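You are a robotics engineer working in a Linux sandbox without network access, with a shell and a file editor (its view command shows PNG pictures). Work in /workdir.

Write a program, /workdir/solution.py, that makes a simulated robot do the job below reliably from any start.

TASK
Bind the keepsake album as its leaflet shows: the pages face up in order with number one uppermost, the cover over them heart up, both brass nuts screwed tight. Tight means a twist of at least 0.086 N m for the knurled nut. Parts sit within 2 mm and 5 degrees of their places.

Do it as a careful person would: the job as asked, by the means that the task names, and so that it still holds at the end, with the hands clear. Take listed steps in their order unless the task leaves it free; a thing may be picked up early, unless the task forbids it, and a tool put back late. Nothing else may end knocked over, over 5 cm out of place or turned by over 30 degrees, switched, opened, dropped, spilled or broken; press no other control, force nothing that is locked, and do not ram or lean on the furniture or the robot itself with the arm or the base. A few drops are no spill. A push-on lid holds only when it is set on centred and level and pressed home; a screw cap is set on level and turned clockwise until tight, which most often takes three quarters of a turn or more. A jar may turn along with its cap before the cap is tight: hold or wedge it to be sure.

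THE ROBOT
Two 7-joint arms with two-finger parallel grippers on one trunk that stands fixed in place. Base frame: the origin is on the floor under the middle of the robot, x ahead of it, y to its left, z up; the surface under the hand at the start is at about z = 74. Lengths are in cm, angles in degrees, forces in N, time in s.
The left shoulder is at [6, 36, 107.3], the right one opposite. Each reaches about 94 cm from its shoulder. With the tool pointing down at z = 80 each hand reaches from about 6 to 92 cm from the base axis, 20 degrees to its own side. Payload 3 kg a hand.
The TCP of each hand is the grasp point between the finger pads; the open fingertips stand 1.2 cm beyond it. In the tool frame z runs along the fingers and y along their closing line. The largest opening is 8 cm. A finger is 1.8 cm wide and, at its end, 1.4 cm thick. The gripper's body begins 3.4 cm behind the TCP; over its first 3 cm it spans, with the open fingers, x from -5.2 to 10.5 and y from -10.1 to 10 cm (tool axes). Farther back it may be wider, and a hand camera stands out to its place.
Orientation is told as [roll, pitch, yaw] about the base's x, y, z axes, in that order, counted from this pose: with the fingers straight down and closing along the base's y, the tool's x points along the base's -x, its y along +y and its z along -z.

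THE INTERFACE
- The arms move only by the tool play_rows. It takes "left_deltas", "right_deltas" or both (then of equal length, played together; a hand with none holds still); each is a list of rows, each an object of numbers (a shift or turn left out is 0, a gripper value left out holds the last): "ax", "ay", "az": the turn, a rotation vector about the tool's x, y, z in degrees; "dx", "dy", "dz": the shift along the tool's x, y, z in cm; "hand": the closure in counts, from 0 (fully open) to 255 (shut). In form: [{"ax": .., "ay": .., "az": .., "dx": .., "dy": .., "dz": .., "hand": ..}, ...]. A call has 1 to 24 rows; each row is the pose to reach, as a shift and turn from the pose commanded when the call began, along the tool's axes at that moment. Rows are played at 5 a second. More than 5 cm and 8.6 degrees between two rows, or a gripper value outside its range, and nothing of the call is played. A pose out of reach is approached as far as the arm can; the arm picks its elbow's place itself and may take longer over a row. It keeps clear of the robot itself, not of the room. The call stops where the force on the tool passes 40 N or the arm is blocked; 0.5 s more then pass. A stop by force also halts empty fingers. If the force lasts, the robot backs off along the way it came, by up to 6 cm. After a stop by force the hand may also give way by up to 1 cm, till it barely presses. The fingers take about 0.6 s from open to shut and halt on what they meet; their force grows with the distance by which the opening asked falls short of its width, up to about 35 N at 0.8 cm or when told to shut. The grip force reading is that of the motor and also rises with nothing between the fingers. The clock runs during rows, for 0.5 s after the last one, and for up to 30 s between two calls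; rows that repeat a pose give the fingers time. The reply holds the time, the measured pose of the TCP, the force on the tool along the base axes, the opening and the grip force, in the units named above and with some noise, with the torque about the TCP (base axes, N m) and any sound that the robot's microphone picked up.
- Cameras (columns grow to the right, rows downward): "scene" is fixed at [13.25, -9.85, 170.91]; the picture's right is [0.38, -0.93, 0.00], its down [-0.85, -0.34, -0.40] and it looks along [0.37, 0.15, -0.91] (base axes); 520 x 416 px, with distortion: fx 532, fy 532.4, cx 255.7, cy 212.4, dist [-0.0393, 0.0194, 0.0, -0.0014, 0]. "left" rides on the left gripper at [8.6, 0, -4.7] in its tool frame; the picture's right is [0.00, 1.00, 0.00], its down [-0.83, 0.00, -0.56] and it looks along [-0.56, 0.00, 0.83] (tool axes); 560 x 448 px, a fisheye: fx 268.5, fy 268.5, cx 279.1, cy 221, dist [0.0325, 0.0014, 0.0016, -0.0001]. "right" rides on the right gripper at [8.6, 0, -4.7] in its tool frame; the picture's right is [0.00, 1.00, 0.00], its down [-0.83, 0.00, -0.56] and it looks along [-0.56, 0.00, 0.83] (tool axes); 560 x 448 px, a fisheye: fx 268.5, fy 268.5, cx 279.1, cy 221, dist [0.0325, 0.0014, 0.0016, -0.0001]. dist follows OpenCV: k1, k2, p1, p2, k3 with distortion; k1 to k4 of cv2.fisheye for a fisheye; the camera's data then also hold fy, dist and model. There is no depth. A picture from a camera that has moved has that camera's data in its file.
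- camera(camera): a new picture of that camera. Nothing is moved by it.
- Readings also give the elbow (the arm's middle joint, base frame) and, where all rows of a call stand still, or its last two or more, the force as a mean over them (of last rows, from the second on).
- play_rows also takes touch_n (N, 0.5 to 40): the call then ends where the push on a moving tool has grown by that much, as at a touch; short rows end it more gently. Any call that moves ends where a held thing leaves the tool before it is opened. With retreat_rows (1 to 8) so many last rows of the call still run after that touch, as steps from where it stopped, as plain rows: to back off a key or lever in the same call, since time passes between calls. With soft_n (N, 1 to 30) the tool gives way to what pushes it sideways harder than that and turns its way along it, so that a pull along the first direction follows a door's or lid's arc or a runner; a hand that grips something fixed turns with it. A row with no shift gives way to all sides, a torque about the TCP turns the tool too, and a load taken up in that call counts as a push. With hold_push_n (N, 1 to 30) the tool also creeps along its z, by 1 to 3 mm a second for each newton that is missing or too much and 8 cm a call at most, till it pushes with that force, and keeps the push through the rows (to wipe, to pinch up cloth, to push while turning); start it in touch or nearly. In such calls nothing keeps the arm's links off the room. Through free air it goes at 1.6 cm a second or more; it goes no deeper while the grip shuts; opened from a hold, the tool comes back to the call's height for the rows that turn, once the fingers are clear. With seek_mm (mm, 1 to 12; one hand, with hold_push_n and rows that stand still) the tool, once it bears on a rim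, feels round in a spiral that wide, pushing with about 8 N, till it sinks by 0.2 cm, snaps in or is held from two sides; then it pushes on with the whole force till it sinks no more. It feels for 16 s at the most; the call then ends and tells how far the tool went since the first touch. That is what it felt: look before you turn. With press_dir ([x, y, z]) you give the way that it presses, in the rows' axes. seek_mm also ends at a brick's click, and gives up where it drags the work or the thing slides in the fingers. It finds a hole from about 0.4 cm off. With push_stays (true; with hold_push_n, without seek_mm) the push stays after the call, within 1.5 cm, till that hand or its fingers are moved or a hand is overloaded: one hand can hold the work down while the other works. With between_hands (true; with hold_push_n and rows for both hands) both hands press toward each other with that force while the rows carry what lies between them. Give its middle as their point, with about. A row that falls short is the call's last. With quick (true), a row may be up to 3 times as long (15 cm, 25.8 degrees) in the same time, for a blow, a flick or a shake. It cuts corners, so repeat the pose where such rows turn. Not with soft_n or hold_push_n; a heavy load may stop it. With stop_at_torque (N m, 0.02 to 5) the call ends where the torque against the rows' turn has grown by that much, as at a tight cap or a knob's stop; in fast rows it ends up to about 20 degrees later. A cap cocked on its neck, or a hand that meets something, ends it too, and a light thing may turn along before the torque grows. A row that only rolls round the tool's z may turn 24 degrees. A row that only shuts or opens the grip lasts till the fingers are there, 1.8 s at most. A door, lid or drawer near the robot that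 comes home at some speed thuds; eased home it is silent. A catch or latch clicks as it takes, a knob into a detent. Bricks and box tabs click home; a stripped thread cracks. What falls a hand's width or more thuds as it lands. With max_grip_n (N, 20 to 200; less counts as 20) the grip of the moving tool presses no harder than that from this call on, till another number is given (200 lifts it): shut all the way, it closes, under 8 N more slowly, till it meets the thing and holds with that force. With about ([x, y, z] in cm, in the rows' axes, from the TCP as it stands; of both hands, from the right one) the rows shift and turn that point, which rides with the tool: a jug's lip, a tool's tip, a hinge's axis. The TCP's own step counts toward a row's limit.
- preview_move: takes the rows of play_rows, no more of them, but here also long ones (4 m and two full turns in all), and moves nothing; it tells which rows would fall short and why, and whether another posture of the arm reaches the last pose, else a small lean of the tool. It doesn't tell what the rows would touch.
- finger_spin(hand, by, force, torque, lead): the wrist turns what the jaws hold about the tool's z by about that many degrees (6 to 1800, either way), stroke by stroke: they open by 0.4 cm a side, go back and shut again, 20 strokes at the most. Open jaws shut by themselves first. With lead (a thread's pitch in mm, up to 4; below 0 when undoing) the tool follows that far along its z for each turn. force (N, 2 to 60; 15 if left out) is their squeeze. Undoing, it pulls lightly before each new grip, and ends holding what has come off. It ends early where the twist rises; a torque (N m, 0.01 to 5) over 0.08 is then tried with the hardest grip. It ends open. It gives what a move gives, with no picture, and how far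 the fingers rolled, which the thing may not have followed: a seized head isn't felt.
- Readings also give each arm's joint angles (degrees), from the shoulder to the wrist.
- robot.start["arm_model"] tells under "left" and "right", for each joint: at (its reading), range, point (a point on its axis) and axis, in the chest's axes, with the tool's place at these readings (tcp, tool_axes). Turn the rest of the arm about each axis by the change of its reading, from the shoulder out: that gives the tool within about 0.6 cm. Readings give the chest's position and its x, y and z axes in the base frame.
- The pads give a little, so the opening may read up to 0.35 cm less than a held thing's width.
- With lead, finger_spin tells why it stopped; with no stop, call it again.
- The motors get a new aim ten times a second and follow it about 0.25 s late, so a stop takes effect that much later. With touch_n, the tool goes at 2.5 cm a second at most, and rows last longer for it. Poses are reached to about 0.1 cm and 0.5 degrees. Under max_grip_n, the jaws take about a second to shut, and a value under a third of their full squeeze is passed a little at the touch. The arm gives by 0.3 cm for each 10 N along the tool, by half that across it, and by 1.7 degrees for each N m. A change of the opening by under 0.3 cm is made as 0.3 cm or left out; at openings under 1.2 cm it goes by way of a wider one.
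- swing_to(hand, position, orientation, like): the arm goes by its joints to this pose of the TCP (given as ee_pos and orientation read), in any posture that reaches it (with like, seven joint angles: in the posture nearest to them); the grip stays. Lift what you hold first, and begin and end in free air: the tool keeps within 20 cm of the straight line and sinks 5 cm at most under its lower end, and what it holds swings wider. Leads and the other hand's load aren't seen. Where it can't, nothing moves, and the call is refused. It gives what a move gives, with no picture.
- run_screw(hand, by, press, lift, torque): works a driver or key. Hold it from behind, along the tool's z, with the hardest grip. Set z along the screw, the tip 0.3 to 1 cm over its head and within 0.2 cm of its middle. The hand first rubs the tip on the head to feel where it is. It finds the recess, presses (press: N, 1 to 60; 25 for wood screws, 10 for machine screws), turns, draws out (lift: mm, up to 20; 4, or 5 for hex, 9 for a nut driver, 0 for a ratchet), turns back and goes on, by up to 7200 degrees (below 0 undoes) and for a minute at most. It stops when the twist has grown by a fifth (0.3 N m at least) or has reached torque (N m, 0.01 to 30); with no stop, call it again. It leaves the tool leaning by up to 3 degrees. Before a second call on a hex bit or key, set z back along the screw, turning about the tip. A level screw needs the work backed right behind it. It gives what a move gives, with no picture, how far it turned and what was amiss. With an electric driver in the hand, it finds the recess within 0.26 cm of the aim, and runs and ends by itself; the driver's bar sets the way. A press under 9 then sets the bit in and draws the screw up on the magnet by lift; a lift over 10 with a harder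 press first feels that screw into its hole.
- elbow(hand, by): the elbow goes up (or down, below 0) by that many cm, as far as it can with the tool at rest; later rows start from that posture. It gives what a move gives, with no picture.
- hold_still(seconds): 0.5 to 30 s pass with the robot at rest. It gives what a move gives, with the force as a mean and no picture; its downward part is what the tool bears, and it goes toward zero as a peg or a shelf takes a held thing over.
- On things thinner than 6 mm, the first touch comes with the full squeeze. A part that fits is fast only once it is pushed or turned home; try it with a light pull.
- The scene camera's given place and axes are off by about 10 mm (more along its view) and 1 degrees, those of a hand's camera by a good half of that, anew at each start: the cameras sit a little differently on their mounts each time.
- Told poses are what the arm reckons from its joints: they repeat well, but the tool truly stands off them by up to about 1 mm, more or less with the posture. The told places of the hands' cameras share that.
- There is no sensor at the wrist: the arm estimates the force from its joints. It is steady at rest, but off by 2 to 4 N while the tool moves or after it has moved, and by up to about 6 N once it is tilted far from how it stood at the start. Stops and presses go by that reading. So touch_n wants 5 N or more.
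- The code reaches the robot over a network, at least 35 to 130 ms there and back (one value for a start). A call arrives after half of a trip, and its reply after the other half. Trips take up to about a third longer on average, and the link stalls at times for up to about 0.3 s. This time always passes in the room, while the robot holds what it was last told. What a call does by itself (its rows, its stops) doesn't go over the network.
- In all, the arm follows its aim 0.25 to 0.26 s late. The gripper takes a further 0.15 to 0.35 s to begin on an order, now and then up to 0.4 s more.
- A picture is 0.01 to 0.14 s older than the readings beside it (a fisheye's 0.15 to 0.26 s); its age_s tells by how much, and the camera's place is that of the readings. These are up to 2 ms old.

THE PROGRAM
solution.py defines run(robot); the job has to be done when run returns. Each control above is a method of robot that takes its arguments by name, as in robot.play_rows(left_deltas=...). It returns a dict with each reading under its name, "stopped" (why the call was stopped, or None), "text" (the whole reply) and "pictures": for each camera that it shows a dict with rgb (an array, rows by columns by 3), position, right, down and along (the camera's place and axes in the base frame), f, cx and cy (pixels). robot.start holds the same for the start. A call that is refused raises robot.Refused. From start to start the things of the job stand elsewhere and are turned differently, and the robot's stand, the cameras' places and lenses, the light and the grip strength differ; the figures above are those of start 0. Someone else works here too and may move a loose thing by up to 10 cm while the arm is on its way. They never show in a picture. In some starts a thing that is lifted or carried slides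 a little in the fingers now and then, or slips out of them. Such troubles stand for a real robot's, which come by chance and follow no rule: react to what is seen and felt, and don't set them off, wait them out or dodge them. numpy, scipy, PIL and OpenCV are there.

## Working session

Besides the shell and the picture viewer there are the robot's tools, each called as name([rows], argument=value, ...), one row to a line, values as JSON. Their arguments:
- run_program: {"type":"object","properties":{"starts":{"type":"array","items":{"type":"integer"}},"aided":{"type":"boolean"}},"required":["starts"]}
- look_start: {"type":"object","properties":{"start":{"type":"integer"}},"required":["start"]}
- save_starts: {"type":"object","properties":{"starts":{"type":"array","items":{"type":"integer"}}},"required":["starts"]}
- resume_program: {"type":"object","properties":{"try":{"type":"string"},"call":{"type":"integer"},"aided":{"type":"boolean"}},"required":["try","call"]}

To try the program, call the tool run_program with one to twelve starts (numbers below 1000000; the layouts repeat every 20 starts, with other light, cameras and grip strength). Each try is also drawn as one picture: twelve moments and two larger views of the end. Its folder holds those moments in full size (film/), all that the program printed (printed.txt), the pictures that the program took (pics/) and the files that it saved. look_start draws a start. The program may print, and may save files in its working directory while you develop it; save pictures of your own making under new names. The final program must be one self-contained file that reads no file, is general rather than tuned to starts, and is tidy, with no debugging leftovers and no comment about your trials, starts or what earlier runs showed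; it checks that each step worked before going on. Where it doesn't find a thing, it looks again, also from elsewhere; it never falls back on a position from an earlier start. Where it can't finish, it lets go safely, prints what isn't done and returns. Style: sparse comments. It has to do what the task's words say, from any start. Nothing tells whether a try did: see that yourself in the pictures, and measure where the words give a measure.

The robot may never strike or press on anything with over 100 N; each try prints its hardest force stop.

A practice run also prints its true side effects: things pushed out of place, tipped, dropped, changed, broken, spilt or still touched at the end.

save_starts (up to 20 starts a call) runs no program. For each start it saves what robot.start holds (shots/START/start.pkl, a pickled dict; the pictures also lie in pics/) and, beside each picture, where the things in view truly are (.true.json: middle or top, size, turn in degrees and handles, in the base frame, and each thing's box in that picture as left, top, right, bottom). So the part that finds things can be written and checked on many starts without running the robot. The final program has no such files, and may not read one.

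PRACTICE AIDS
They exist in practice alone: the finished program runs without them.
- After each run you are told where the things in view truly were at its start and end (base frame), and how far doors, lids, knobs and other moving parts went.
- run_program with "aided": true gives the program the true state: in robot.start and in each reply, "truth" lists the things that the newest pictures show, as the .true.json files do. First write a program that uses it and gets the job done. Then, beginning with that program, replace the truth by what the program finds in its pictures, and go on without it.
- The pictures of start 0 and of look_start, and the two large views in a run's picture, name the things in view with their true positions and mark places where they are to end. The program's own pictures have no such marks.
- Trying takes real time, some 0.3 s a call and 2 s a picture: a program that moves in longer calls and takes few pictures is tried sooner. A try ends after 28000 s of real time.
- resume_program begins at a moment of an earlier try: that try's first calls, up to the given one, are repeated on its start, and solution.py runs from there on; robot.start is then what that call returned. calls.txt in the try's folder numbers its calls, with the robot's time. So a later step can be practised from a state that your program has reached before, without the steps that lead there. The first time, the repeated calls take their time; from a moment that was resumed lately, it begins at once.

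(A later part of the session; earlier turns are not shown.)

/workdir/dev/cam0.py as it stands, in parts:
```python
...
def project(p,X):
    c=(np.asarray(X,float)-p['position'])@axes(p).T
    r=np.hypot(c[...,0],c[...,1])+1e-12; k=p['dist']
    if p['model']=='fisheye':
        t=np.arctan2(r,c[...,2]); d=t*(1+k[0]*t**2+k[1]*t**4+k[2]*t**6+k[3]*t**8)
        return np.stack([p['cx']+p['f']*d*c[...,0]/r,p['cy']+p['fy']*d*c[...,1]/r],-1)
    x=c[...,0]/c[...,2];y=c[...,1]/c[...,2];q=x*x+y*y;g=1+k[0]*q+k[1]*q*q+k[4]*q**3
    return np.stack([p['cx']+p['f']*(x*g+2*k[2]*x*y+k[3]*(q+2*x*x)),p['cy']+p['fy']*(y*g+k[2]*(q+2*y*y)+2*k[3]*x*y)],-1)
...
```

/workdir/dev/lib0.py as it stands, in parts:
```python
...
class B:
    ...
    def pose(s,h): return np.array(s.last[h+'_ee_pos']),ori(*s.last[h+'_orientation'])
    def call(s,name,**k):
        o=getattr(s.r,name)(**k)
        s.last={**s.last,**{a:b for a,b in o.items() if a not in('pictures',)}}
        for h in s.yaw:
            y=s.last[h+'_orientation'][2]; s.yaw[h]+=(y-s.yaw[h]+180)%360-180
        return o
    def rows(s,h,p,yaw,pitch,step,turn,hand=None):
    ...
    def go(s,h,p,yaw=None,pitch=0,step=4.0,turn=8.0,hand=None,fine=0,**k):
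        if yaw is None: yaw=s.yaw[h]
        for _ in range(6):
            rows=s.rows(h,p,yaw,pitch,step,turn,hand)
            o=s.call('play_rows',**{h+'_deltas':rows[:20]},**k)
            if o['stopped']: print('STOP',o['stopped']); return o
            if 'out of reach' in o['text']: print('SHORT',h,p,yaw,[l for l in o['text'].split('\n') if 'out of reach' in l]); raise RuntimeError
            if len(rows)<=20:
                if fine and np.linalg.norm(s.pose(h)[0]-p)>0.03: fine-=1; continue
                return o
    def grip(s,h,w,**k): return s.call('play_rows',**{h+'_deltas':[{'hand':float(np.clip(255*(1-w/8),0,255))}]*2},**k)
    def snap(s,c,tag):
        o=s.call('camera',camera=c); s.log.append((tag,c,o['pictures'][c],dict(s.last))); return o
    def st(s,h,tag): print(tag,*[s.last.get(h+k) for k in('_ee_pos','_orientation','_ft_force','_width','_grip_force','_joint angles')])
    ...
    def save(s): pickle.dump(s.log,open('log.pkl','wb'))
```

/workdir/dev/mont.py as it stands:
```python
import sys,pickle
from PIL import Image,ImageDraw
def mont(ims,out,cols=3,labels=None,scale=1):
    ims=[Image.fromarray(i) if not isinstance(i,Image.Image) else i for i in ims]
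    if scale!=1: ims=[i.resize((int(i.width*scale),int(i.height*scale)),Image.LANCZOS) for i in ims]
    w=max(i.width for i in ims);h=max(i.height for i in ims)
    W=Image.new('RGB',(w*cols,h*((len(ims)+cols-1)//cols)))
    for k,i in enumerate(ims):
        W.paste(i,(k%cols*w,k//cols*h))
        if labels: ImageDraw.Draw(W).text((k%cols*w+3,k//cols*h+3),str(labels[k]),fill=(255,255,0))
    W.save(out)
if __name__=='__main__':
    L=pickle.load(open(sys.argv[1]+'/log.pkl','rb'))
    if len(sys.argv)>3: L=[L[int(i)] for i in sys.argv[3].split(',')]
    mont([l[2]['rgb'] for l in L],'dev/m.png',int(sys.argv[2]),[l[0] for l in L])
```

View /workdir/dev/m.png

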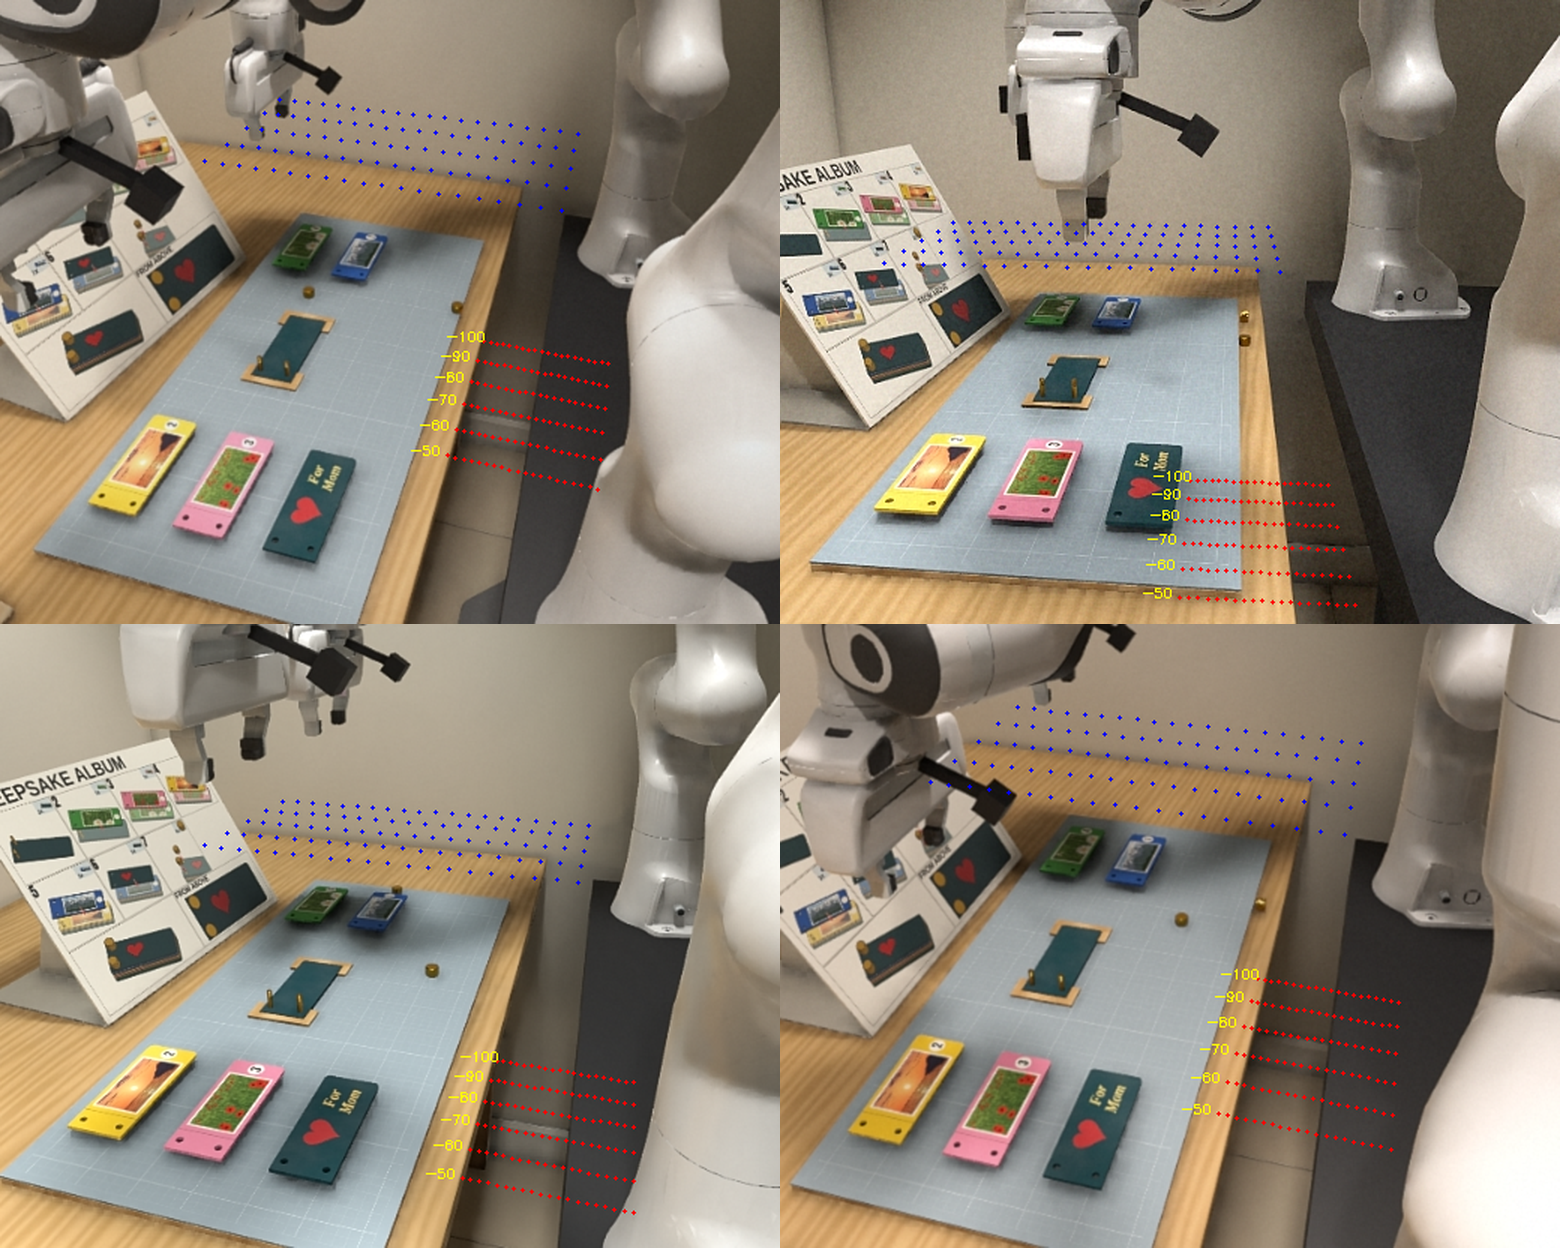

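resume_program(try="003_start2", call=148, aided=true)

```text
start 2: the program ran to its end; ended at 319 s after 9 calls; force stops 0; side effects: none; picture: runs/004_start2/film.png
truly, at the start (base frame, cm): page four middle [57.7, -20.6, 76.1], turned -90.0 degrees; page three middle [47.7, 29.4, 76.1], turned -90.0 degrees; page two middle [57.7, 29.4, 76.1], turned -90.0 degrees; page one middle [47.7, -20.6, 76.1], turned -90.0 degrees; front cover middle [37.7, 29.4, 76.1], turned -90.0 degrees; knurled nut middle [60.3, 4.6, 75.5], turned -167.0 degrees; knurled nut middle [44.0, 9.4, 75.5], turned 101.0 degrees; back cover with posts middle [50.2, 4.4, 76.3], turned -90.0 degrees; keepsake album project board middle [46.2, 4.4, 74.9], turned -90.0 degrees; keepsake album leaflet middle [77.3, 10.7, 87.3], turned -91.0 degrees; cardboard base middle [55.9, 54.9, 74.5], turned 102.0 degrees
truly, at the end (base frame, cm): page four middle [50.2, 4.4, 75.6], turned -91.0 degrees; page three middle [50.3, 4.4, 75.9], turned -91.0 degrees; page two middle [50.3, 4.5, 76.2], turned -90.0 degrees; page one middle [50.3, 4.4, 76.6], turned -90.0 degrees; front cover middle [50.1, 4.5, 76.9], turned -90.0 degrees; knurled nut middle [52.1, 10.2, 77.8], turned -70.0 degrees; knurled nut middle [44.0, 9.4, 75.5], turned 101.0 degrees; back cover with posts middle [50.2, 4.4, 76.3], turned -90.0 degrees; keepsake album project board middle [46.2, 4.4, 74.9], turned -90.0 degrees; keepsake album leaflet middle [77.3, 10.7, 87.3], turned -91.0 degrees
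0.12
['t: 277.9', 'left_ee_pos: [52.13, 10.23, 78.91]', 'left_orientation: [0.0, 1.5, -104.2]', 'left_mean force: [-1.23, -0.79, 0.99]', 'left_wrist_torque: [0.04, -0.07, -0.08]', 'left_width: 2.83', 'left_grip_force: 0.0', 'left_joint angles: [6.3, 29.0, 20.5, 129.1, -26.3, 26.2, -55.7]', 'stops so far: 2', 'fingers rolled: 2.0', 'strokes: 2', 'stopped: the twist at the wrist rose to the torque asked for']
[([52.1, 10.2, 77.8], -66.0, 0), ([44.0, 9.4, 75.5], 101.0, 0)] [([50.2, 4.4, 76.9], -90.0)]
0.2
['t: 288.6', 'left_ee_pos: [52.09, 10.23, 78.95]', 'left_orientation: [-1.4, -0.7, 135.7]', 'left_mean force: [0.17, 0.22, 0.41]', 'left_wrist_torque: [-0.02, -0.01, -0.08]', 'left_width: 2.8', 'left_grip_force: 0.1', 'left_joint angles: [-15.4, 36.5, 41.3, 127.0, -48.4, 33.9, -161.4]', 'stops so far: 2', 'fingers rolled: 120.0', 'strokes: 2']
[([52.1, 10.2, 77.8], -68.0, 0), ([44.0, 9.4, 75.5], 101.0, 0)] [([50.2, 4.5, 76.9], -90.0)]
0.3
['t: 304.1', 'left_ee_pos: [52.02, 10.25, 79.04]', 'left_orientation: [-1.3, -0.5, 136.1]', 'left_mean force: [-0.47, 0.32, 1.1]', 'left_wrist_torque: [-0.03, -0.06, -0.04]', 'left_width: 2.77', 'left_grip_force: 0.1', 'left_joint angles: [-15.7, 36.3, 41.5, 127.2, -48.5, 33.7, -161.0]', 'stops so far: 2', 'fingers rolled: 120.0', 'strokes: 2']
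[([52.1, 10.2, 77.8], -70.0, 0), ([44.0, 9.4, 75.5], 101.0, 0)] [([50.2, 4.5, 76.9], -90.0)]
0.5
['t: 319.0', 'left_ee_pos: [52.03, 10.26, 79.15]', 'left_orientation: [-1.4, -0.3, 136.1]', 'left_mean force: [-0.32, 0.29, 0.69]', 'left_wrist_torque: [-0.04, 0.03, -0.11]', 'left_width: 2.75', 'left_grip_force: 0.1', 'left_joint angles: [-15.9, 36.1, 41.7, 127.4, -48.7, 33.5, -160.8]', 'stops so far: 2', 'fingers rolled: 120.0', 'strokes: 2']
[([52.1, 10.2, 77.8], -70.0, 0), ([44.0, 9.4, 75.5], 101.0, 0)] [([50.1, 4.5, 76.9], -90.0)]
```

```bash
cd /workdir; python3 - <<'E'
s=open('dev/lib0.py').read()
s=s.replace("""            y=s.last[h+'_orientation'][2]; s.yaw[h]+=(y-s.yaw[h]+180)%360-180""","""            y=s.last[h+'_orientation'][2]; j=s.last[h+'_joint angles'][6]; g=(j-25)*(1 if h=='left' else -1); s.yaw[h]=g+(y-g+180)%360-180""")
s=s.replace("deltas':rows[:20]}","deltas':rows[:20]+rows[:20][-1:]}")
open('dev/lib0.py','w').write(s)
E
cat dev/lib0.py - > solution.py <<'E'
def run(robot):
    b=B(robot)
    try: main(b)
    finally: b.save()
def main(b):
    T={t['name']:np.array(t['centre']) for t in b.last['truth']}
    C=T['back cover with posts']
    b.go('left',[46,28,100],-90); b.snap('left','survey')
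    b.go('right',[46,-28,100],90); b.snap('right','survey'); b.snap('scene','survey')
    for h,c,V in (('right',T['page one'],[(90,86,0),(0,86,0),(0,87,25),(0,87,-20),(-45,86,0),(-90,86,0),(-90,80,0)]),('left',T['page three'],[(-180,86,0),(-135,86,0),(-90,86,0),(-90,80,0),(0,86,0),(0,87,25),(0,87,-20)])):
        for y,z,p in V:
            o=np.radians(y); f=(z-76)*np.tan(np.radians(p))*0.8
            b.go(h,[c[0]+f*np.cos(o),c[1]+f*np.sin(o),z],y,p); b.snap(h,'cal'); b.st(h,'cal')
        b.go(h,[C[0]-6,C[1]+(14 if h=='left' else -14),80],0); b.grip(h,0)
        b.go(h,[C[0]-6,C[1]+(14 if h=='left' else -14),76.7],0); 
        b.go(h,[C[0]-6,C[1]+(14 if h=='left' else -14),75.7],0,step=0.1,touch_n=7); b.st(h,'touch')
        b.call('play_rows',**{h+'_deltas':[{'dz':0.2}]*4}); b.st(h,'press')
        b.go(h,[C[0]-6,C[1]+(14 if h=='left' else -14),88],0,hand=0)
        b.go(h,[50,C[1]+(32 if h=='left' else -32),100],0); b.call('elbow',hand=h,by=10); b.st(h,'park')
    seen=[np.array(t['centre']) for l in b.log for t in l[3]['truth'] if t['name']=='knurled nut']
    nuts=[]
    for n in seen:
        if all(np.linalg.norm(n-m)>1 for m in nuts): nuts.append(n)
    for n in nuts:
        h='left' if (n[1]>C[1]-6 or n[0]<33 and n[1]>-20) else 'right'
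        for y,z,back in ((0,88,4),(0,81,4),(-60 if h=='left' else 60,81,2),(-120 if h=='left' else 120,81,2)):
            o=np.radians(y)
            try: b.go(h,[n[0]+back*np.cos(o),n[1]+back*np.sin(o),z],y)
            except RuntimeError: pass
            b.snap(h,'nut'); b.st(h,'nut')
        p=b.pose(h)[0]; b.go(h,[p[0]+4,p[1],92]); b.go(h,[50,C[1]+(32 if h=='left' else -32),100],0); b.call('elbow',hand=h,by=10); b.st(h,'park')
E
```

```text
(no output)
```

run_program(starts=[6,11,17,12], aided=true)

```text
start 6: the program ran to its end; ended at 96 s after 71 calls; force stops 0; side effects: none; picture: runs/005_start6/film.png
truly, at the start (base frame, cm): page four middle [57.7, -30.6, 76.1], turned -90.0 degrees; page three middle [47.7, 19.4, 76.1], turned -90.0 degrees; page two middle [57.7, 19.4, 76.1], turned -90.0 degrees; page one middle [47.7, -30.6, 76.1], turned -90.0 degrees; front cover middle [37.7, 19.4, 76.1], turned -90.0 degrees; knurled nut middle [37.8, -17.5, 75.5], turned 127.0 degrees; knurled nut middle [28.1, -25.0, 74.9], turned 89.0 degrees; back cover with posts middle [50.2, -5.6, 76.3], turned -90.0 degrees; keepsake album project board middle [46.2, -5.6, 74.9], turned -90.0 degrees; keepsake album leaflet middle [75.8, -8.6, 87.3], turned -91.0 degrees; cardboard base middle [63.6, 43.9, 74.5], turned 102.0 degrees
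truly, at the end (base frame, cm): page four middle [57.7, -30.6, 76.1], turned -90.0 degrees; page three middle [47.7, 19.4, 76.1], turned -90.0 degrees; page two middle [57.7, 19.4, 76.1], turned -90.0 degrees; page one middle [47.7, -30.6, 76.1], turned -90.0 degrees; front cover middle [37.7, 19.4, 76.1], turned -90.0 degrees; knurled nut middle [37.8, -17.5, 75.5], turned 127.0 degrees; knurled nut middle [28.1, -25.0, 74.9], turned 89.0 degrees; cardboard base middle [63.6, 43.9, 74.5], turned 102.0 degrees; back cover with posts middle [50.2, -5.6, 76.3], turned -90.0 degrees; keepsake album project board middle [46.2, -5.6, 74.9], turned -90.0 degrees; keepsake album leaflet middle [75.8, -8.6, 87.3], turned -91.0 degrees
.3] 8.01 0.1 [45.5, 22.7, -29.1, 120.9, 19.6, 65.1, 3.5]
cal [44.49, 19.41, 86.97] [0.3, -19.9, 0.0] [-0.8, -1.3, 1.2] 8.01 0.0 [62.4, 2.4, -46.9, 157.2, -61.9, 4.5, 77.1]
STOP stopped in row 10 (left hand): the force on the tool changed by as much as was asked; the commanded pose now lies on the row's line, as far along as the tool got
touch [44.21, 8.38, 76.15] [0.0, 0.0, 0.0] [1.4, -1.0, 2.4] 0.0 24.1 [40.8, 25.9, -3.7, 140.3, 6.8, 14.0, 30.9]
press [44.21, 8.38, 76.15] [0.0, 0.0, 0.0] [-0.2, 0.1, 7.7] 0.0 24.2 [40.8, 25.9, -3.7, 140.3, 6.8, 13.9, 30.9]
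park [50.02, 26.38, 100.04] [0.1, 0.2, -0.1] [1.4, -2.1, -2.0] 8.01 0.0 [30.1, -11.6, -17.7, 142.2, -4.7, 49.1, 15.8]
nut [41.79, -17.51, 87.98] [-0.1, -0.1, -0.2] [-1.3, -1.4, 0.5] 8.01 0.1 [137.0, 8.0, -106.6, 155.4, 16.3, 27.8, 16.0]
nut [41.8, -17.57, 81.02] [0.2, 0.1, 0.0] [-0.6, 0.6, 0.8] 8.01 0.0 [149.8, -18.4, -131.3, 152.3, -42.3, 20.4, 57.5]
nut [38.87, -15.75, 80.99] [0.0, 0.2, 60.1] [-0.7, -1.5, 1.4] 8.01 0.1 [138.2, -24.9, -118.2, 153.1, -57.8, 26.1, 12.5]
nut [36.72, -15.75, 81.01] [-0.1, 0.1, 119.9] [-1.6, -0.3, 0.8] 8.01 0.1 [129.8, -31.0, -110.7, 155.0, -68.2, 31.4, -39.1]
park [50.01, -37.58, 99.96] [0.1, -0.3, 0.2] [-1.9, -2.1, 1.6] 8.01 0.1 [40.3, -17.3, -42.2, 144.2, -15.0, 49.5, 9.1]
nut [32.12, -24.96, 88.05] [0.0, 0.0, 0.0] [-0.4, -2.9, 0.1] 8.01 0.2 [63.6, -32.5, -56.0, 173.7, -48.7, 36.4, 54.8]
SHORT right [np.float64(32.1), np.float64(-25.0), 81] 0 ["right hand out of reach, approached as far as the arm can: row 2 (row 2: the arm would meet the robot's body; short by 0.7 cm and 0.0 degrees)"]
nut [32.03, -25.02, 81.72] [0.2, 0.5, -0.2] [-0.4, -0.8, 1.1] 8.01 0.0 [82.4, -7.3, -71.7, 173.9, -37.1, 11.1, 47.6]
SHORT right [np.float64(29.1), np.float64(-23.26794919243112), 81] 60 ["right hand out of reach, approached as far as the arm can: row 1 (row 1: the arm would meet the robot's body; short by 0.4 cm and 6.0 degrees)"]
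nut [31.99, -24.93, 81.74] [0.1, 0.2, 1.3] [-1.8, -0.7, 0.6] 8.01 0.0 [83.6, -7.5, -73.4, 173.8, -39.4, 11.1, 48.0]
SHORT right [np.float64(27.1), np.float64(-23.26794919243112), 81] 120 ["right hand out of reach, approached as far as the arm can: row 1 (row 1: the arm would meet the robot's body; short by 0.3 cm and 8.0 degrees)"]
nut [32.0, -24.93, 81.74] [0.1, 0.2, 1.3] [-1.8, -0.7, 0.5] 8.01 0.1 [83.6, -7.5, -73.4, 173.8, -39.4, 11.1, 48.0]
park [49.93, -37.52, 100.06] [-0.3, -0.4, 0.1] [-1.7, 0.3, 1.8] 8.01 0.1 [38.9, -17.4, -40.6, 144.4, -15.2, 49.6, 9.4]

start 11: the program ran to its end; ended at 98 s after 71 calls; force stops 0; side effects: none; picture: runs/005_start11/film.png
truly, at the start (base frame, cm): page four middle [62.7, -30.6, 76.1], turned -90.0 degrees; page three middle [52.7, 19.4, 76.1], turned -90.0 degrees; page two middle [62.7, 19.4, 76.1], turned -90.0 degrees; page one middle [52.7, -30.6, 76.1], turned -90.0 degrees; front cover middle [42.7, 19.4, 76.1], turned -90.0 degrees; knurled nut middle [30.9, 3.0, 74.6], turned 43.0 degrees; knurled nut middle [35.7, -5.3, 75.5], turned -157.0 degrees; keepsake album leaflet middle [82.7, -12.2, 87.3], turned -86.0 degrees; back cover with posts middle [55.2, -5.6, 76.3], turned -90.0 degrees; keepsake album project board middle [51.2, -5.6, 74.9], turned -90.0 degrees; cardboard base middle [70.8, 43.8, 74.5], turned 84.0 degrees
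truly, at the end (base frame, cm): page four middle [62.7, -30.6, 76.1], turned -90.0 degrees; page three middle [52.7, 19.4, 76.1], turned -90.0 degrees; page two middle [62.7, 19.4, 76.1], turned -90.0 degrees; page one middle [52.7, -30.6, 76.1], turned -90.0 degrees; front cover middle [42.7, 19.4, 76.1], turned -90.0 degrees; knurled nut middle [30.9, 3.0, 74.6], turned 43.0 degrees; knurled nut middle [35.7, -5.3, 75.5], turned -157.0 degrees; cardboard base middle [70.8, 43.8, 74.5], turned 84.0 degrees; back cover with posts middle [55.2, -5.6, 76.3], turned -90.0 degrees; keepsake album project board middle [51.2, -5.6, 74.9], turned -90.0 degrees; keepsake album leaflet middle [82.7, -12.2, 87.3], turned -86.0 degrees
.1 [12.5, -13.4, -14.4, 144.3, -4.9, 49.0, 2.1]
cal [52.71, 19.41, 85.98] [-0.1, 0.0, 179.9] [-0.2, 1.0, 0.3] 8.0 0.0 [27.0, 12.8, -7.1, 138.4, 3.0, 29.0, -162.6]
cal [52.66, 19.42, 86.0] [-0.1, -0.1, -134.8] [-0.8, 1.0, -0.1] 8.0 0.1 [32.0, 12.9, -11.9, 138.4, 5.5, 29.2, -119.2]
cal [52.74, 19.38, 86.04] [0.3, -0.1, -90.2] [-1.5, 2.3, -0.7] 8.0 0.0 [40.2, 13.4, -19.6, 138.4, 9.1, 28.9, -77.1]
cal [52.68, 19.42, 79.92] [-0.1, -0.1, -89.9] [0.2, 1.3, 1.7] 8.0 0.1 [36.4, 22.7, -14.6, 137.0, 15.5, 21.8, -81.6]
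cal [52.7, 19.37, 86.07] [0.3, 0.3, 0.2] [0.0, 1.1, -0.5] 8.0 0.0 [60.7, 16.6, -39.1, 137.6, 20.0, 31.3, 5.6]
cal [56.73, 19.43, 86.99] [0.1, 24.8, -0.2] [-0.6, 0.7, -0.1] 8.0 0.0 [47.0, 31.3, -33.9, 109.7, 23.7, 70.7, 0.0]
cal [49.53, 19.36, 87.03] [-0.5, -20.2, 0.0] [-0.2, 0.6, 1.2] 8.0 0.1 [76.4, 11.3, -50.8, 155.2, 7.1, -0.6, 20.4]
STOP stopped in row 10 (left hand): the force on the tool changed by as much as was asked; the commanded pose now lies on the row's line, as far along as the tool got
touch [49.22, 8.33, 76.14] [-0.1, 0.1, -0.1] [0.2, 0.9, 0.8] 0.0 20.7 [54.5, 31.5, -18.2, 131.2, 27.7, 20.9, 12.6]
press [49.22, 8.33, 76.14] [-0.1, 0.0, 0.0] [-1.4, 2.0, 5.9] 0.0 20.2 [54.5, 31.5, -18.2, 131.2, 27.7, 20.8, 12.7]
park [50.0, 26.45, 99.95] [0.0, 0.1, -0.2] [-0.2, 0.5, -0.7] 7.96 0.1 [53.7, -14.7, -41.1, 142.3, -12.6, 49.7, 21.5]
nut [34.98, 2.9, 88.06] [-0.2, 0.0, 0.1] [0.0, 0.8, 0.1] 7.96 0.0 [68.3, 2.5, -19.2, 149.1, 2.0, 28.3, 47.4]
nut [34.85, 3.09, 80.99] [-0.3, 0.0, 0.1] [0.2, -0.2, 1.3] 7.96 0.2 [69.0, 15.0, -17.4, 148.4, 15.3, 17.6, 37.6]
nut [31.95, 1.2, 81.02] [0.2, 0.3, -60.2] [-1.3, 1.8, 0.4] 7.96 0.1 [59.7, 13.8, -5.6, 149.2, 3.6, 17.4, -9.3]
nut [29.85, 1.3, 81.02] [0.3, 0.0, -119.8] [0.0, 0.0, 0.2] 7.96 0.1 [47.9, 12.5, 6.5, 151.8, -5.7, 15.5, -60.1]
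park [50.08, 26.36, 100.02] [0.1, -0.1, -0.1] [-1.1, 0.4, -0.3] 7.96 0.2 [18.8, -11.1, -6.3, 142.4, -1.8, 48.6, 13.7]
nut [39.59, -5.36, 87.98] [0.2, 0.0, 0.0] [-0.5, 1.3, 1.5] 7.96 0.1 [37.7, 15.2, 12.9, 130.8, -6.1, 34.7, 55.2]
nut [39.72, -5.3, 81.09] [-0.2, 0.0, 0.0] [-0.8, 2.0, 1.1] 7.96 0.1 [40.7, 24.4, 9.2, 130.2, -8.5, 25.8, 56.7]
nut [36.73, -7.04, 80.89] [-0.2, 0.1, -60.1] [0.2, 2.0, -0.4] 7.96 0.0 [31.7, 25.7, 20.8, 130.4, -19.6, 26.8, 8.1]
nut [34.66, -7.03, 81.03] [-0.1, -0.1, -119.9] [-0.4, 1.3, 0.1] 7.96 0.0 [21.0, 27.1, 32.1, 132.0, -30.6, 28.1, -42.2]
park [50.09, 26.37, 99.97] [0.1, 0.3, -0.3] [-0.7, 0.2, -0.7] 7.96 0.0 [-12.7, -11.9, 24.9, 142.2, 6.6, 49.2, 7.0]

start 17: the program ran to its end; ended at 99 s after 71 calls; force stops 0; side effects: none; picture: runs/005_start17/film.png
truly, at the start (base frame, cm): page four middle [57.7, -20.6, 76.1], turned -90.0 degrees; page three middle [47.7, 29.4, 76.1], turned -90.0 degrees; page two middle [57.7, 29.4, 76.1], turned -90.0 degrees; page one middle [47.7, -20.6, 76.1], turned -90.0 degrees; front cover middle [37.7, 29.4, 76.1], turned -90.0 degrees; knurled nut middle [28.3, -23.9, 74.9], turned 93.0 degrees; knurled nut middle [28.3, -13.7, 74.6], turned 105.0 degrees; keepsake album leaflet middle [76.8, -3.3, 87.3], turned -96.0 degrees; back cover with posts middle [50.2, 4.4, 76.3], turned -90.0 degrees; keepsake album project board middle [46.2, 4.4, 74.9], turned -90.0 degrees; cardboard base middle [54.2, 54.3, 74.5], turned 101.0 degrees
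truly, at the end (base frame, cm): page four middle [57.7, -20.6, 76.1], turned -90.0 degrees; page three middle [47.7, 29.4, 76.1], turned -90.0 degrees; page two middle [57.7, 29.4, 76.1], turned -90.0 degrees; page one middle [47.7, -20.6, 76.1], turned -90.0 degrees; front cover middle [37.7, 29.4, 76.1], turned -90.0 degrees; knurled nut middle [28.3, -23.9, 74.9], turned 93.0 degrees; knurled nut middle [28.3, -13.7, 74.6], turned 105.0 degrees; cardboard base middle [54.2, 54.3, 74.5], turned 101.0 degrees; keepsake album leaflet middle [76.8, -3.3, 87.3], turned -96.0 degrees; back cover with posts middle [50.2, 4.4, 76.3], turned -90.0 degrees; keepsake album project board middle [46.2, 4.4, 74.9], turned -90.0 degrees
, 48.6, 10.9]
cal [47.71, 29.43, 85.96] [0.2, -0.1, 179.8] [-0.6, -0.3, 0.8] 7.99 0.1 [26.9, 3.8, -17.5, 152.2, 3.2, 24.4, -173.6]
cal [47.74, 29.32, 85.97] [-0.4, 0.2, -134.9] [0.1, 1.0, 0.5] 7.99 0.1 [28.7, 3.8, -19.1, 152.1, 2.2, 24.5, -127.2]
cal [47.64, 29.48, 86.05] [0.3, -0.1, -89.8] [0.6, 0.9, 0.3] 7.99 0.0 [30.1, 3.5, -20.6, 152.6, 3.1, 23.9, -83.2]
cal [47.72, 29.41, 79.94] [0.0, -0.2, -90.0] [0.4, 1.1, 1.6] 7.99 0.0 [29.0, 15.4, -16.5, 150.6, 17.5, 15.2, -93.8]
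cal [47.7, 29.32, 86.03] [-0.2, -0.1, -0.3] [0.8, -0.4, -0.3] 7.99 0.1 [47.7, 4.3, -37.5, 152.4, 6.6, 24.2, 4.0]
cal [51.81, 29.38, 86.99] [0.2, 25.3, 0.3] [-0.5, 0.8, 0.8] 7.99 0.0 [43.7, 21.6, -37.2, 125.0, 16.9, 64.5, -5.1]
cal [44.42, 29.48, 87.01] [-0.1, -20.1, 0.2] [1.5, 0.5, 1.1] 7.99 0.0 [36.9, -0.1, -40.6, 160.3, -76.3, -1.3, 73.0]
STOP stopped in row 10 (left hand): the force on the tool changed by as much as was asked; the commanded pose now lies on the row's line, as far along as the tool got
touch [44.16, 18.37, 76.15] [-0.2, 0.1, 0.1] [-0.9, -0.5, 1.0] 0.0 24.2 [22.7, 21.8, 1.6, 149.6, -2.0, 8.6, 26.2]
press [44.17, 18.37, 76.14] [-0.2, 0.1, 0.1] [-2.5, -0.3, 6.1] 0.0 23.9 [22.8, 21.8, 1.4, 149.6, -2.1, 8.6, 26.3]
park [50.03, 36.37, 99.99] [-0.1, -0.1, -0.3] [-0.2, -0.7, 0.3] 7.96 0.1 [9.7, -13.2, -10.2, 144.5, -2.9, 48.4, 1.4]
nut [32.22, -23.91, 88.03] [0.1, -0.1, -0.1] [-0.8, 0.8, -0.5] 7.99 0.2 [-12.4, -28.7, 50.5, 173.5, 42.7, 33.1, -3.2]
nut [32.35, -23.87, 80.99] [-0.1, 0.1, 0.0] [-1.1, 1.2, 0.3] 7.99 0.1 [-54.6, -2.7, 86.2, 173.7, 21.5, 7.1, 10.3]
nut [29.33, -22.16, 80.97] [-0.1, -0.3, 60.2] [0.3, -0.7, -1.1] 7.99 0.1 [-43.1, -8.3, 90.8, 173.7, 54.7, 10.2, -66.7]
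nut [27.28, -22.22, 80.98] [0.2, 0.0, 119.9] [0.9, -0.6, -1.2] 7.99 0.0 [-35.2, -18.6, 91.8, 173.7, 73.2, 19.6, -135.5]
park [49.97, -27.62, 100.06] [0.0, 0.0, 0.1] [0.1, 0.2, -0.3] 7.99 0.1 [-58.4, -30.1, 67.3, 141.1, 33.6, 56.5, -14.5]
nut [32.38, -13.71, 87.98] [-0.1, -0.1, 0.0] [0.9, 0.6, 1.9] 7.96 0.1 [40.8, 20.1, 21.1, 124.6, -11.9, 37.1, 70.3]
nut [32.29, -13.7, 81.0] [0.1, 0.0, 0.1] [-1.4, 0.3, -0.9] 7.96 0.0 [43.7, 28.9, 17.3, 123.5, -17.0, 29.9, 74.0]
nut [29.38, -15.44, 81.0] [0.1, 0.1, -59.8] [0.2, -0.2, 0.5] 7.96 0.0 [35.8, 31.8, 28.3, 122.2, -28.0, 32.4, 24.8]
nut [27.26, -15.45, 81.03] [0.0, -0.2, -120.3] [1.5, -0.6, 0.0] 7.96 0.0 [26.7, 34.9, 39.0, 123.1, -38.8, 34.7, -26.6]
park [49.99, 36.35, 100.18] [0.1, -0.5, 0.0] [-1.4, -1.0, 1.4] 7.96 0.1 [-28.2, -15.1, 27.7, 144.5, 9.1, 48.8, -7.3]

start 12: the program ran to its end; ended at 91 s after 71 calls; force stops 0; side effects: none; picture: runs/005_start12/film.png
truly, at the start (base frame, cm): page four middle [57.7, -25.6, 76.1], turned -90.0 degrees; page three middle [47.7, 24.4, 76.1], turned -90.0 degrees; page two middle [57.7, 24.4, 76.1], turned -90.0 degrees; page one middle [47.7, -25.6, 76.1], turned -90.0 degrees; front cover middle [37.7, 24.4, 76.1], turned -90.0 degrees; knurled nut middle [41.1, -1.6, 75.5], turned 141.0 degrees; knurled nut middle [64.4, -26.4, 74.6], turned -88.0 degrees; back cover with posts middle [50.2, -0.6, 76.3], turned -90.0 degrees; keepsake album project board middle [46.2, -0.6, 74.9], turned -90.0 degrees; keepsake album leaflet middle [77.6, -3.3, 87.3], turned -92.0 degrees
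truly, at the end (base frame, cm): page four middle [57.7, -25.6, 76.1], turned -90.0 degrees; page three middle [47.7, 24.4, 76.1], turned -90.0 degrees; page two middle [57.7, 24.4, 76.1], turned -90.0 degrees; page one middle [47.7, -25.6, 76.1], turned -90.0 degrees; front cover middle [37.7, 24.4, 76.1], turned -90.0 degrees; knurled nut middle [41.1, -1.6, 75.5], turned 141.0 degrees; knurled nut middle [64.4, -26.4, 74.6], turned -88.0 degrees; cardboard base middle [71.7, 48.9, 74.5], turned 70.0 degrees; back cover with posts middle [50.2, -0.6, 76.3], turned -90.0 degrees; keepsake album project board middle [46.2, -0.6, 74.9], turned -90.0 degrees; keepsake album leaflet middle [76.3, 2.4, 87.3], turned -97.0 degrees
.4, 1.8, 143.9, 0.4, 48.7, 4.3]
cal [47.7, 24.47, 85.96] [-0.1, -0.2, -179.9] [-0.2, -0.5, 0.3] 8.0 0.0 [28.5, 5.1, -12.5, 150.2, 2.5, 25.1, -166.2]
cal [47.68, 24.39, 86.02] [0.3, 0.0, -135.0] [-0.7, -1.2, -1.1] 8.0 0.1 [30.7, 4.8, -14.6, 150.6, 3.1, 24.5, -121.7]
cal [47.69, 24.38, 86.02] [0.0, -0.1, -90.2] [0.1, -0.7, -0.1] 8.0 0.1 [32.9, 5.0, -16.7, 150.4, 3.5, 24.9, -77.1]
cal [47.65, 24.43, 79.98] [-0.1, 0.4, -89.8] [-0.6, -1.6, 0.4] 8.0 0.1 [33.2, 16.2, -14.8, 148.9, 13.6, 16.1, -83.9]
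cal [47.7, 24.4, 85.98] [0.1, -0.2, -0.2] [-1.1, -1.1, -1.1] 8.0 0.1 [50.7, 5.9, -33.7, 150.4, 7.5, 24.7, 10.0]
cal [51.84, 24.38, 87.05] [-0.5, 25.0, -0.2] [-0.1, -2.2, -0.7] 8.0 0.0 [44.8, 21.7, -33.3, 123.4, 18.5, 64.7, -1.1]
cal [44.47, 24.33, 87.05] [0.0, -19.9, 0.1] [-0.2, -0.7, 0.5] 8.0 0.0 [48.8, 0.4, -42.7, 159.2, -70.2, 2.0, 76.1]
STOP stopped in row 10 (left hand): the force on the tool changed by as much as was asked; the commanded pose now lies on the row's line, as far along as the tool got
touch [44.18, 13.35, 76.14] [0.2, 0.0, 0.0] [0.0, 0.3, 0.5] 0.0 23.0 [33.3, 23.6, -1.9, 145.4, 3.1, 11.2, 28.6]
press [44.18, 13.35, 76.13] [0.2, 0.0, 0.0] [-1.0, 1.2, 4.9] 0.0 22.9 [33.2, 23.6, -1.8, 145.4, 3.1, 11.1, 28.5]
park [49.95, 31.44, 99.96] [0.1, 0.3, -0.1] [-0.9, -0.4, -1.9] 7.96 0.0 [21.4, -12.9, -15.4, 143.8, -4.6, 49.0, 9.3]
nut [45.22, -1.69, 88.06] [0.0, -0.2, 0.2] [-0.1, -1.1, -1.2] 7.96 0.0 [39.5, 16.1, 4.3, 128.8, -2.3, 35.1, 45.7]
nut [45.14, -1.61, 81.01] [0.1, 0.0, 0.1] [-0.7, -1.0, -0.8] 7.96 0.1 [41.8, 25.3, 1.9, 128.2, -1.9, 26.6, 45.3]
nut [42.07, -3.32, 81.05] [-0.1, -0.1, -60.1] [-0.7, 0.4, -1.2] 7.96 0.1 [32.1, 25.0, 14.0, 129.9, -13.1, 26.3, -3.4]
nut [40.08, -3.34, 80.95] [0.1, 0.1, -120.3] [0.7, -1.4, -0.6] 7.96 0.1 [21.0, 25.7, 25.5, 131.8, -24.7, 26.7, -53.7]
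park [49.95, 31.44, 100.04] [-0.1, -0.2, 0.1] [-0.7, -0.9, -1.5] 7.96 0.0 [-10.0, -13.3, 15.9, 144.2, 5.0, 48.5, 2.3]
nut [68.38, -26.4, 88.02] [-0.1, 0.3, 0.0] [0.6, -0.8, 1.2] 8.0 0.0 [5.8, 28.3, 3.2, 108.8, -2.3, 43.2, 10.2]
nut [68.42, -26.41, 80.92] [0.1, -0.4, 0.0] [0.8, -1.3, 0.1] 8.0 0.0 [6.1, 36.0, 2.7, 108.6, -2.8, 35.1, 10.6]
nut [65.41, -24.71, 81.0] [0.3, 0.3, 60.1] [1.5, -0.5, -0.2] 8.0 0.1 [-3.8, 33.7, 14.5, 114.1, -14.3, 34.3, -39.8]
nut [63.37, -24.68, 81.07] [-0.4, 0.2, 119.8] [1.0, -0.2, -0.5] 8.0 0.1 [-15.2, 33.3, 25.6, 118.5, -25.9, 33.1, -91.1]
park [50.08, -32.71, 99.97] [0.3, 0.3, 0.4] [0.6, 0.0, -1.1] 8.0 0.1 [-19.5, -13.6, 23.6, 143.8, 7.6, 49.2, -1.9]
```

```bash
cd /workdir/dev; python3 - <<'E'
from cam0 import *
from mont import mont
ims=[];lab=[]
for s in (6,11,17,12):
    L=pickle.load(open(f'../runs/005_start{s}/log.pkl','rb'))
    print(s,[l[3]['right_elbow'][1] for l in L])
    ns=[np.array(t['centre']) for l in L for t in l[3]['truth'] if t['name']=='knurled nut']; nuts=[]
    for n in ns:
        if all(np.linalg.norm(n-m)>1 for m in nuts): nuts.append(n)
    for i,l in enumerate([l for l in L if l[0]=='nut']):
        u=project(l[2],nuts[i//4]); im=cv2.getRectSubPix(l[2]['rgb'],(90,90),tuple(map(float,u))); ims.append(im); lab.append(f'{s} {nuts[i//4]}')
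mont(ims,'m.png',8,lab,scale=2.6)
ims=[]
for s in (6,11,17):
    L=pickle.load(open(f'../runs/005_start{s}/log.pkl','rb'))
    ims+=[L[0][2]['rgb'],L[1][2]['rgb']]
mont(ims[::2]+ims[1::2],'m2.png',3)
E
```

```text
6 [-35.09, -36.8, -36.8, -34.6, -34.41, -33.11, -19.9, -13.71, -10.99, -10.08, -31.21, -31.21, -31.21, -31.21, -31.21, -31.21, -31.21, -28.81, -38.31, -41.8, -45.5, -50.79, -38.5, -38.59, -38.7]
11 [-32.9, -36.18, -36.18, -34.4, -33.39, -32.3, -34.4, -32.3, -31.38, -28.89, -37.9, -37.9, -37.9, -37.9, -37.9, -37.9, -37.9, -37.9, -37.9, -37.9, -37.9, -37.9, -37.9, -37.9, -37.9]
17 [-32.6, -37.19, -37.19, -32.01, -31.61, -29.99, -33.81, -31.6, -31.3, -28.31, -35.69, -35.69, -35.69, -35.69, -35.69, -35.69, -35.69, -27.49, -30.5, -26.8, -23.29, -20.89, -20.89, -20.89, -20.89]
12 [-35.09, -37.69, -37.69, -33.1, -32.9, -31.01, -35.49, -33.1, -32.89, -30.7, -35.68, -35.68, -35.68, -35.68, -35.68, -35.68, -35.68, -35.68, -35.68, -35.68, -35.68, -33.3, -32.9, -35.59, -38.72]
```

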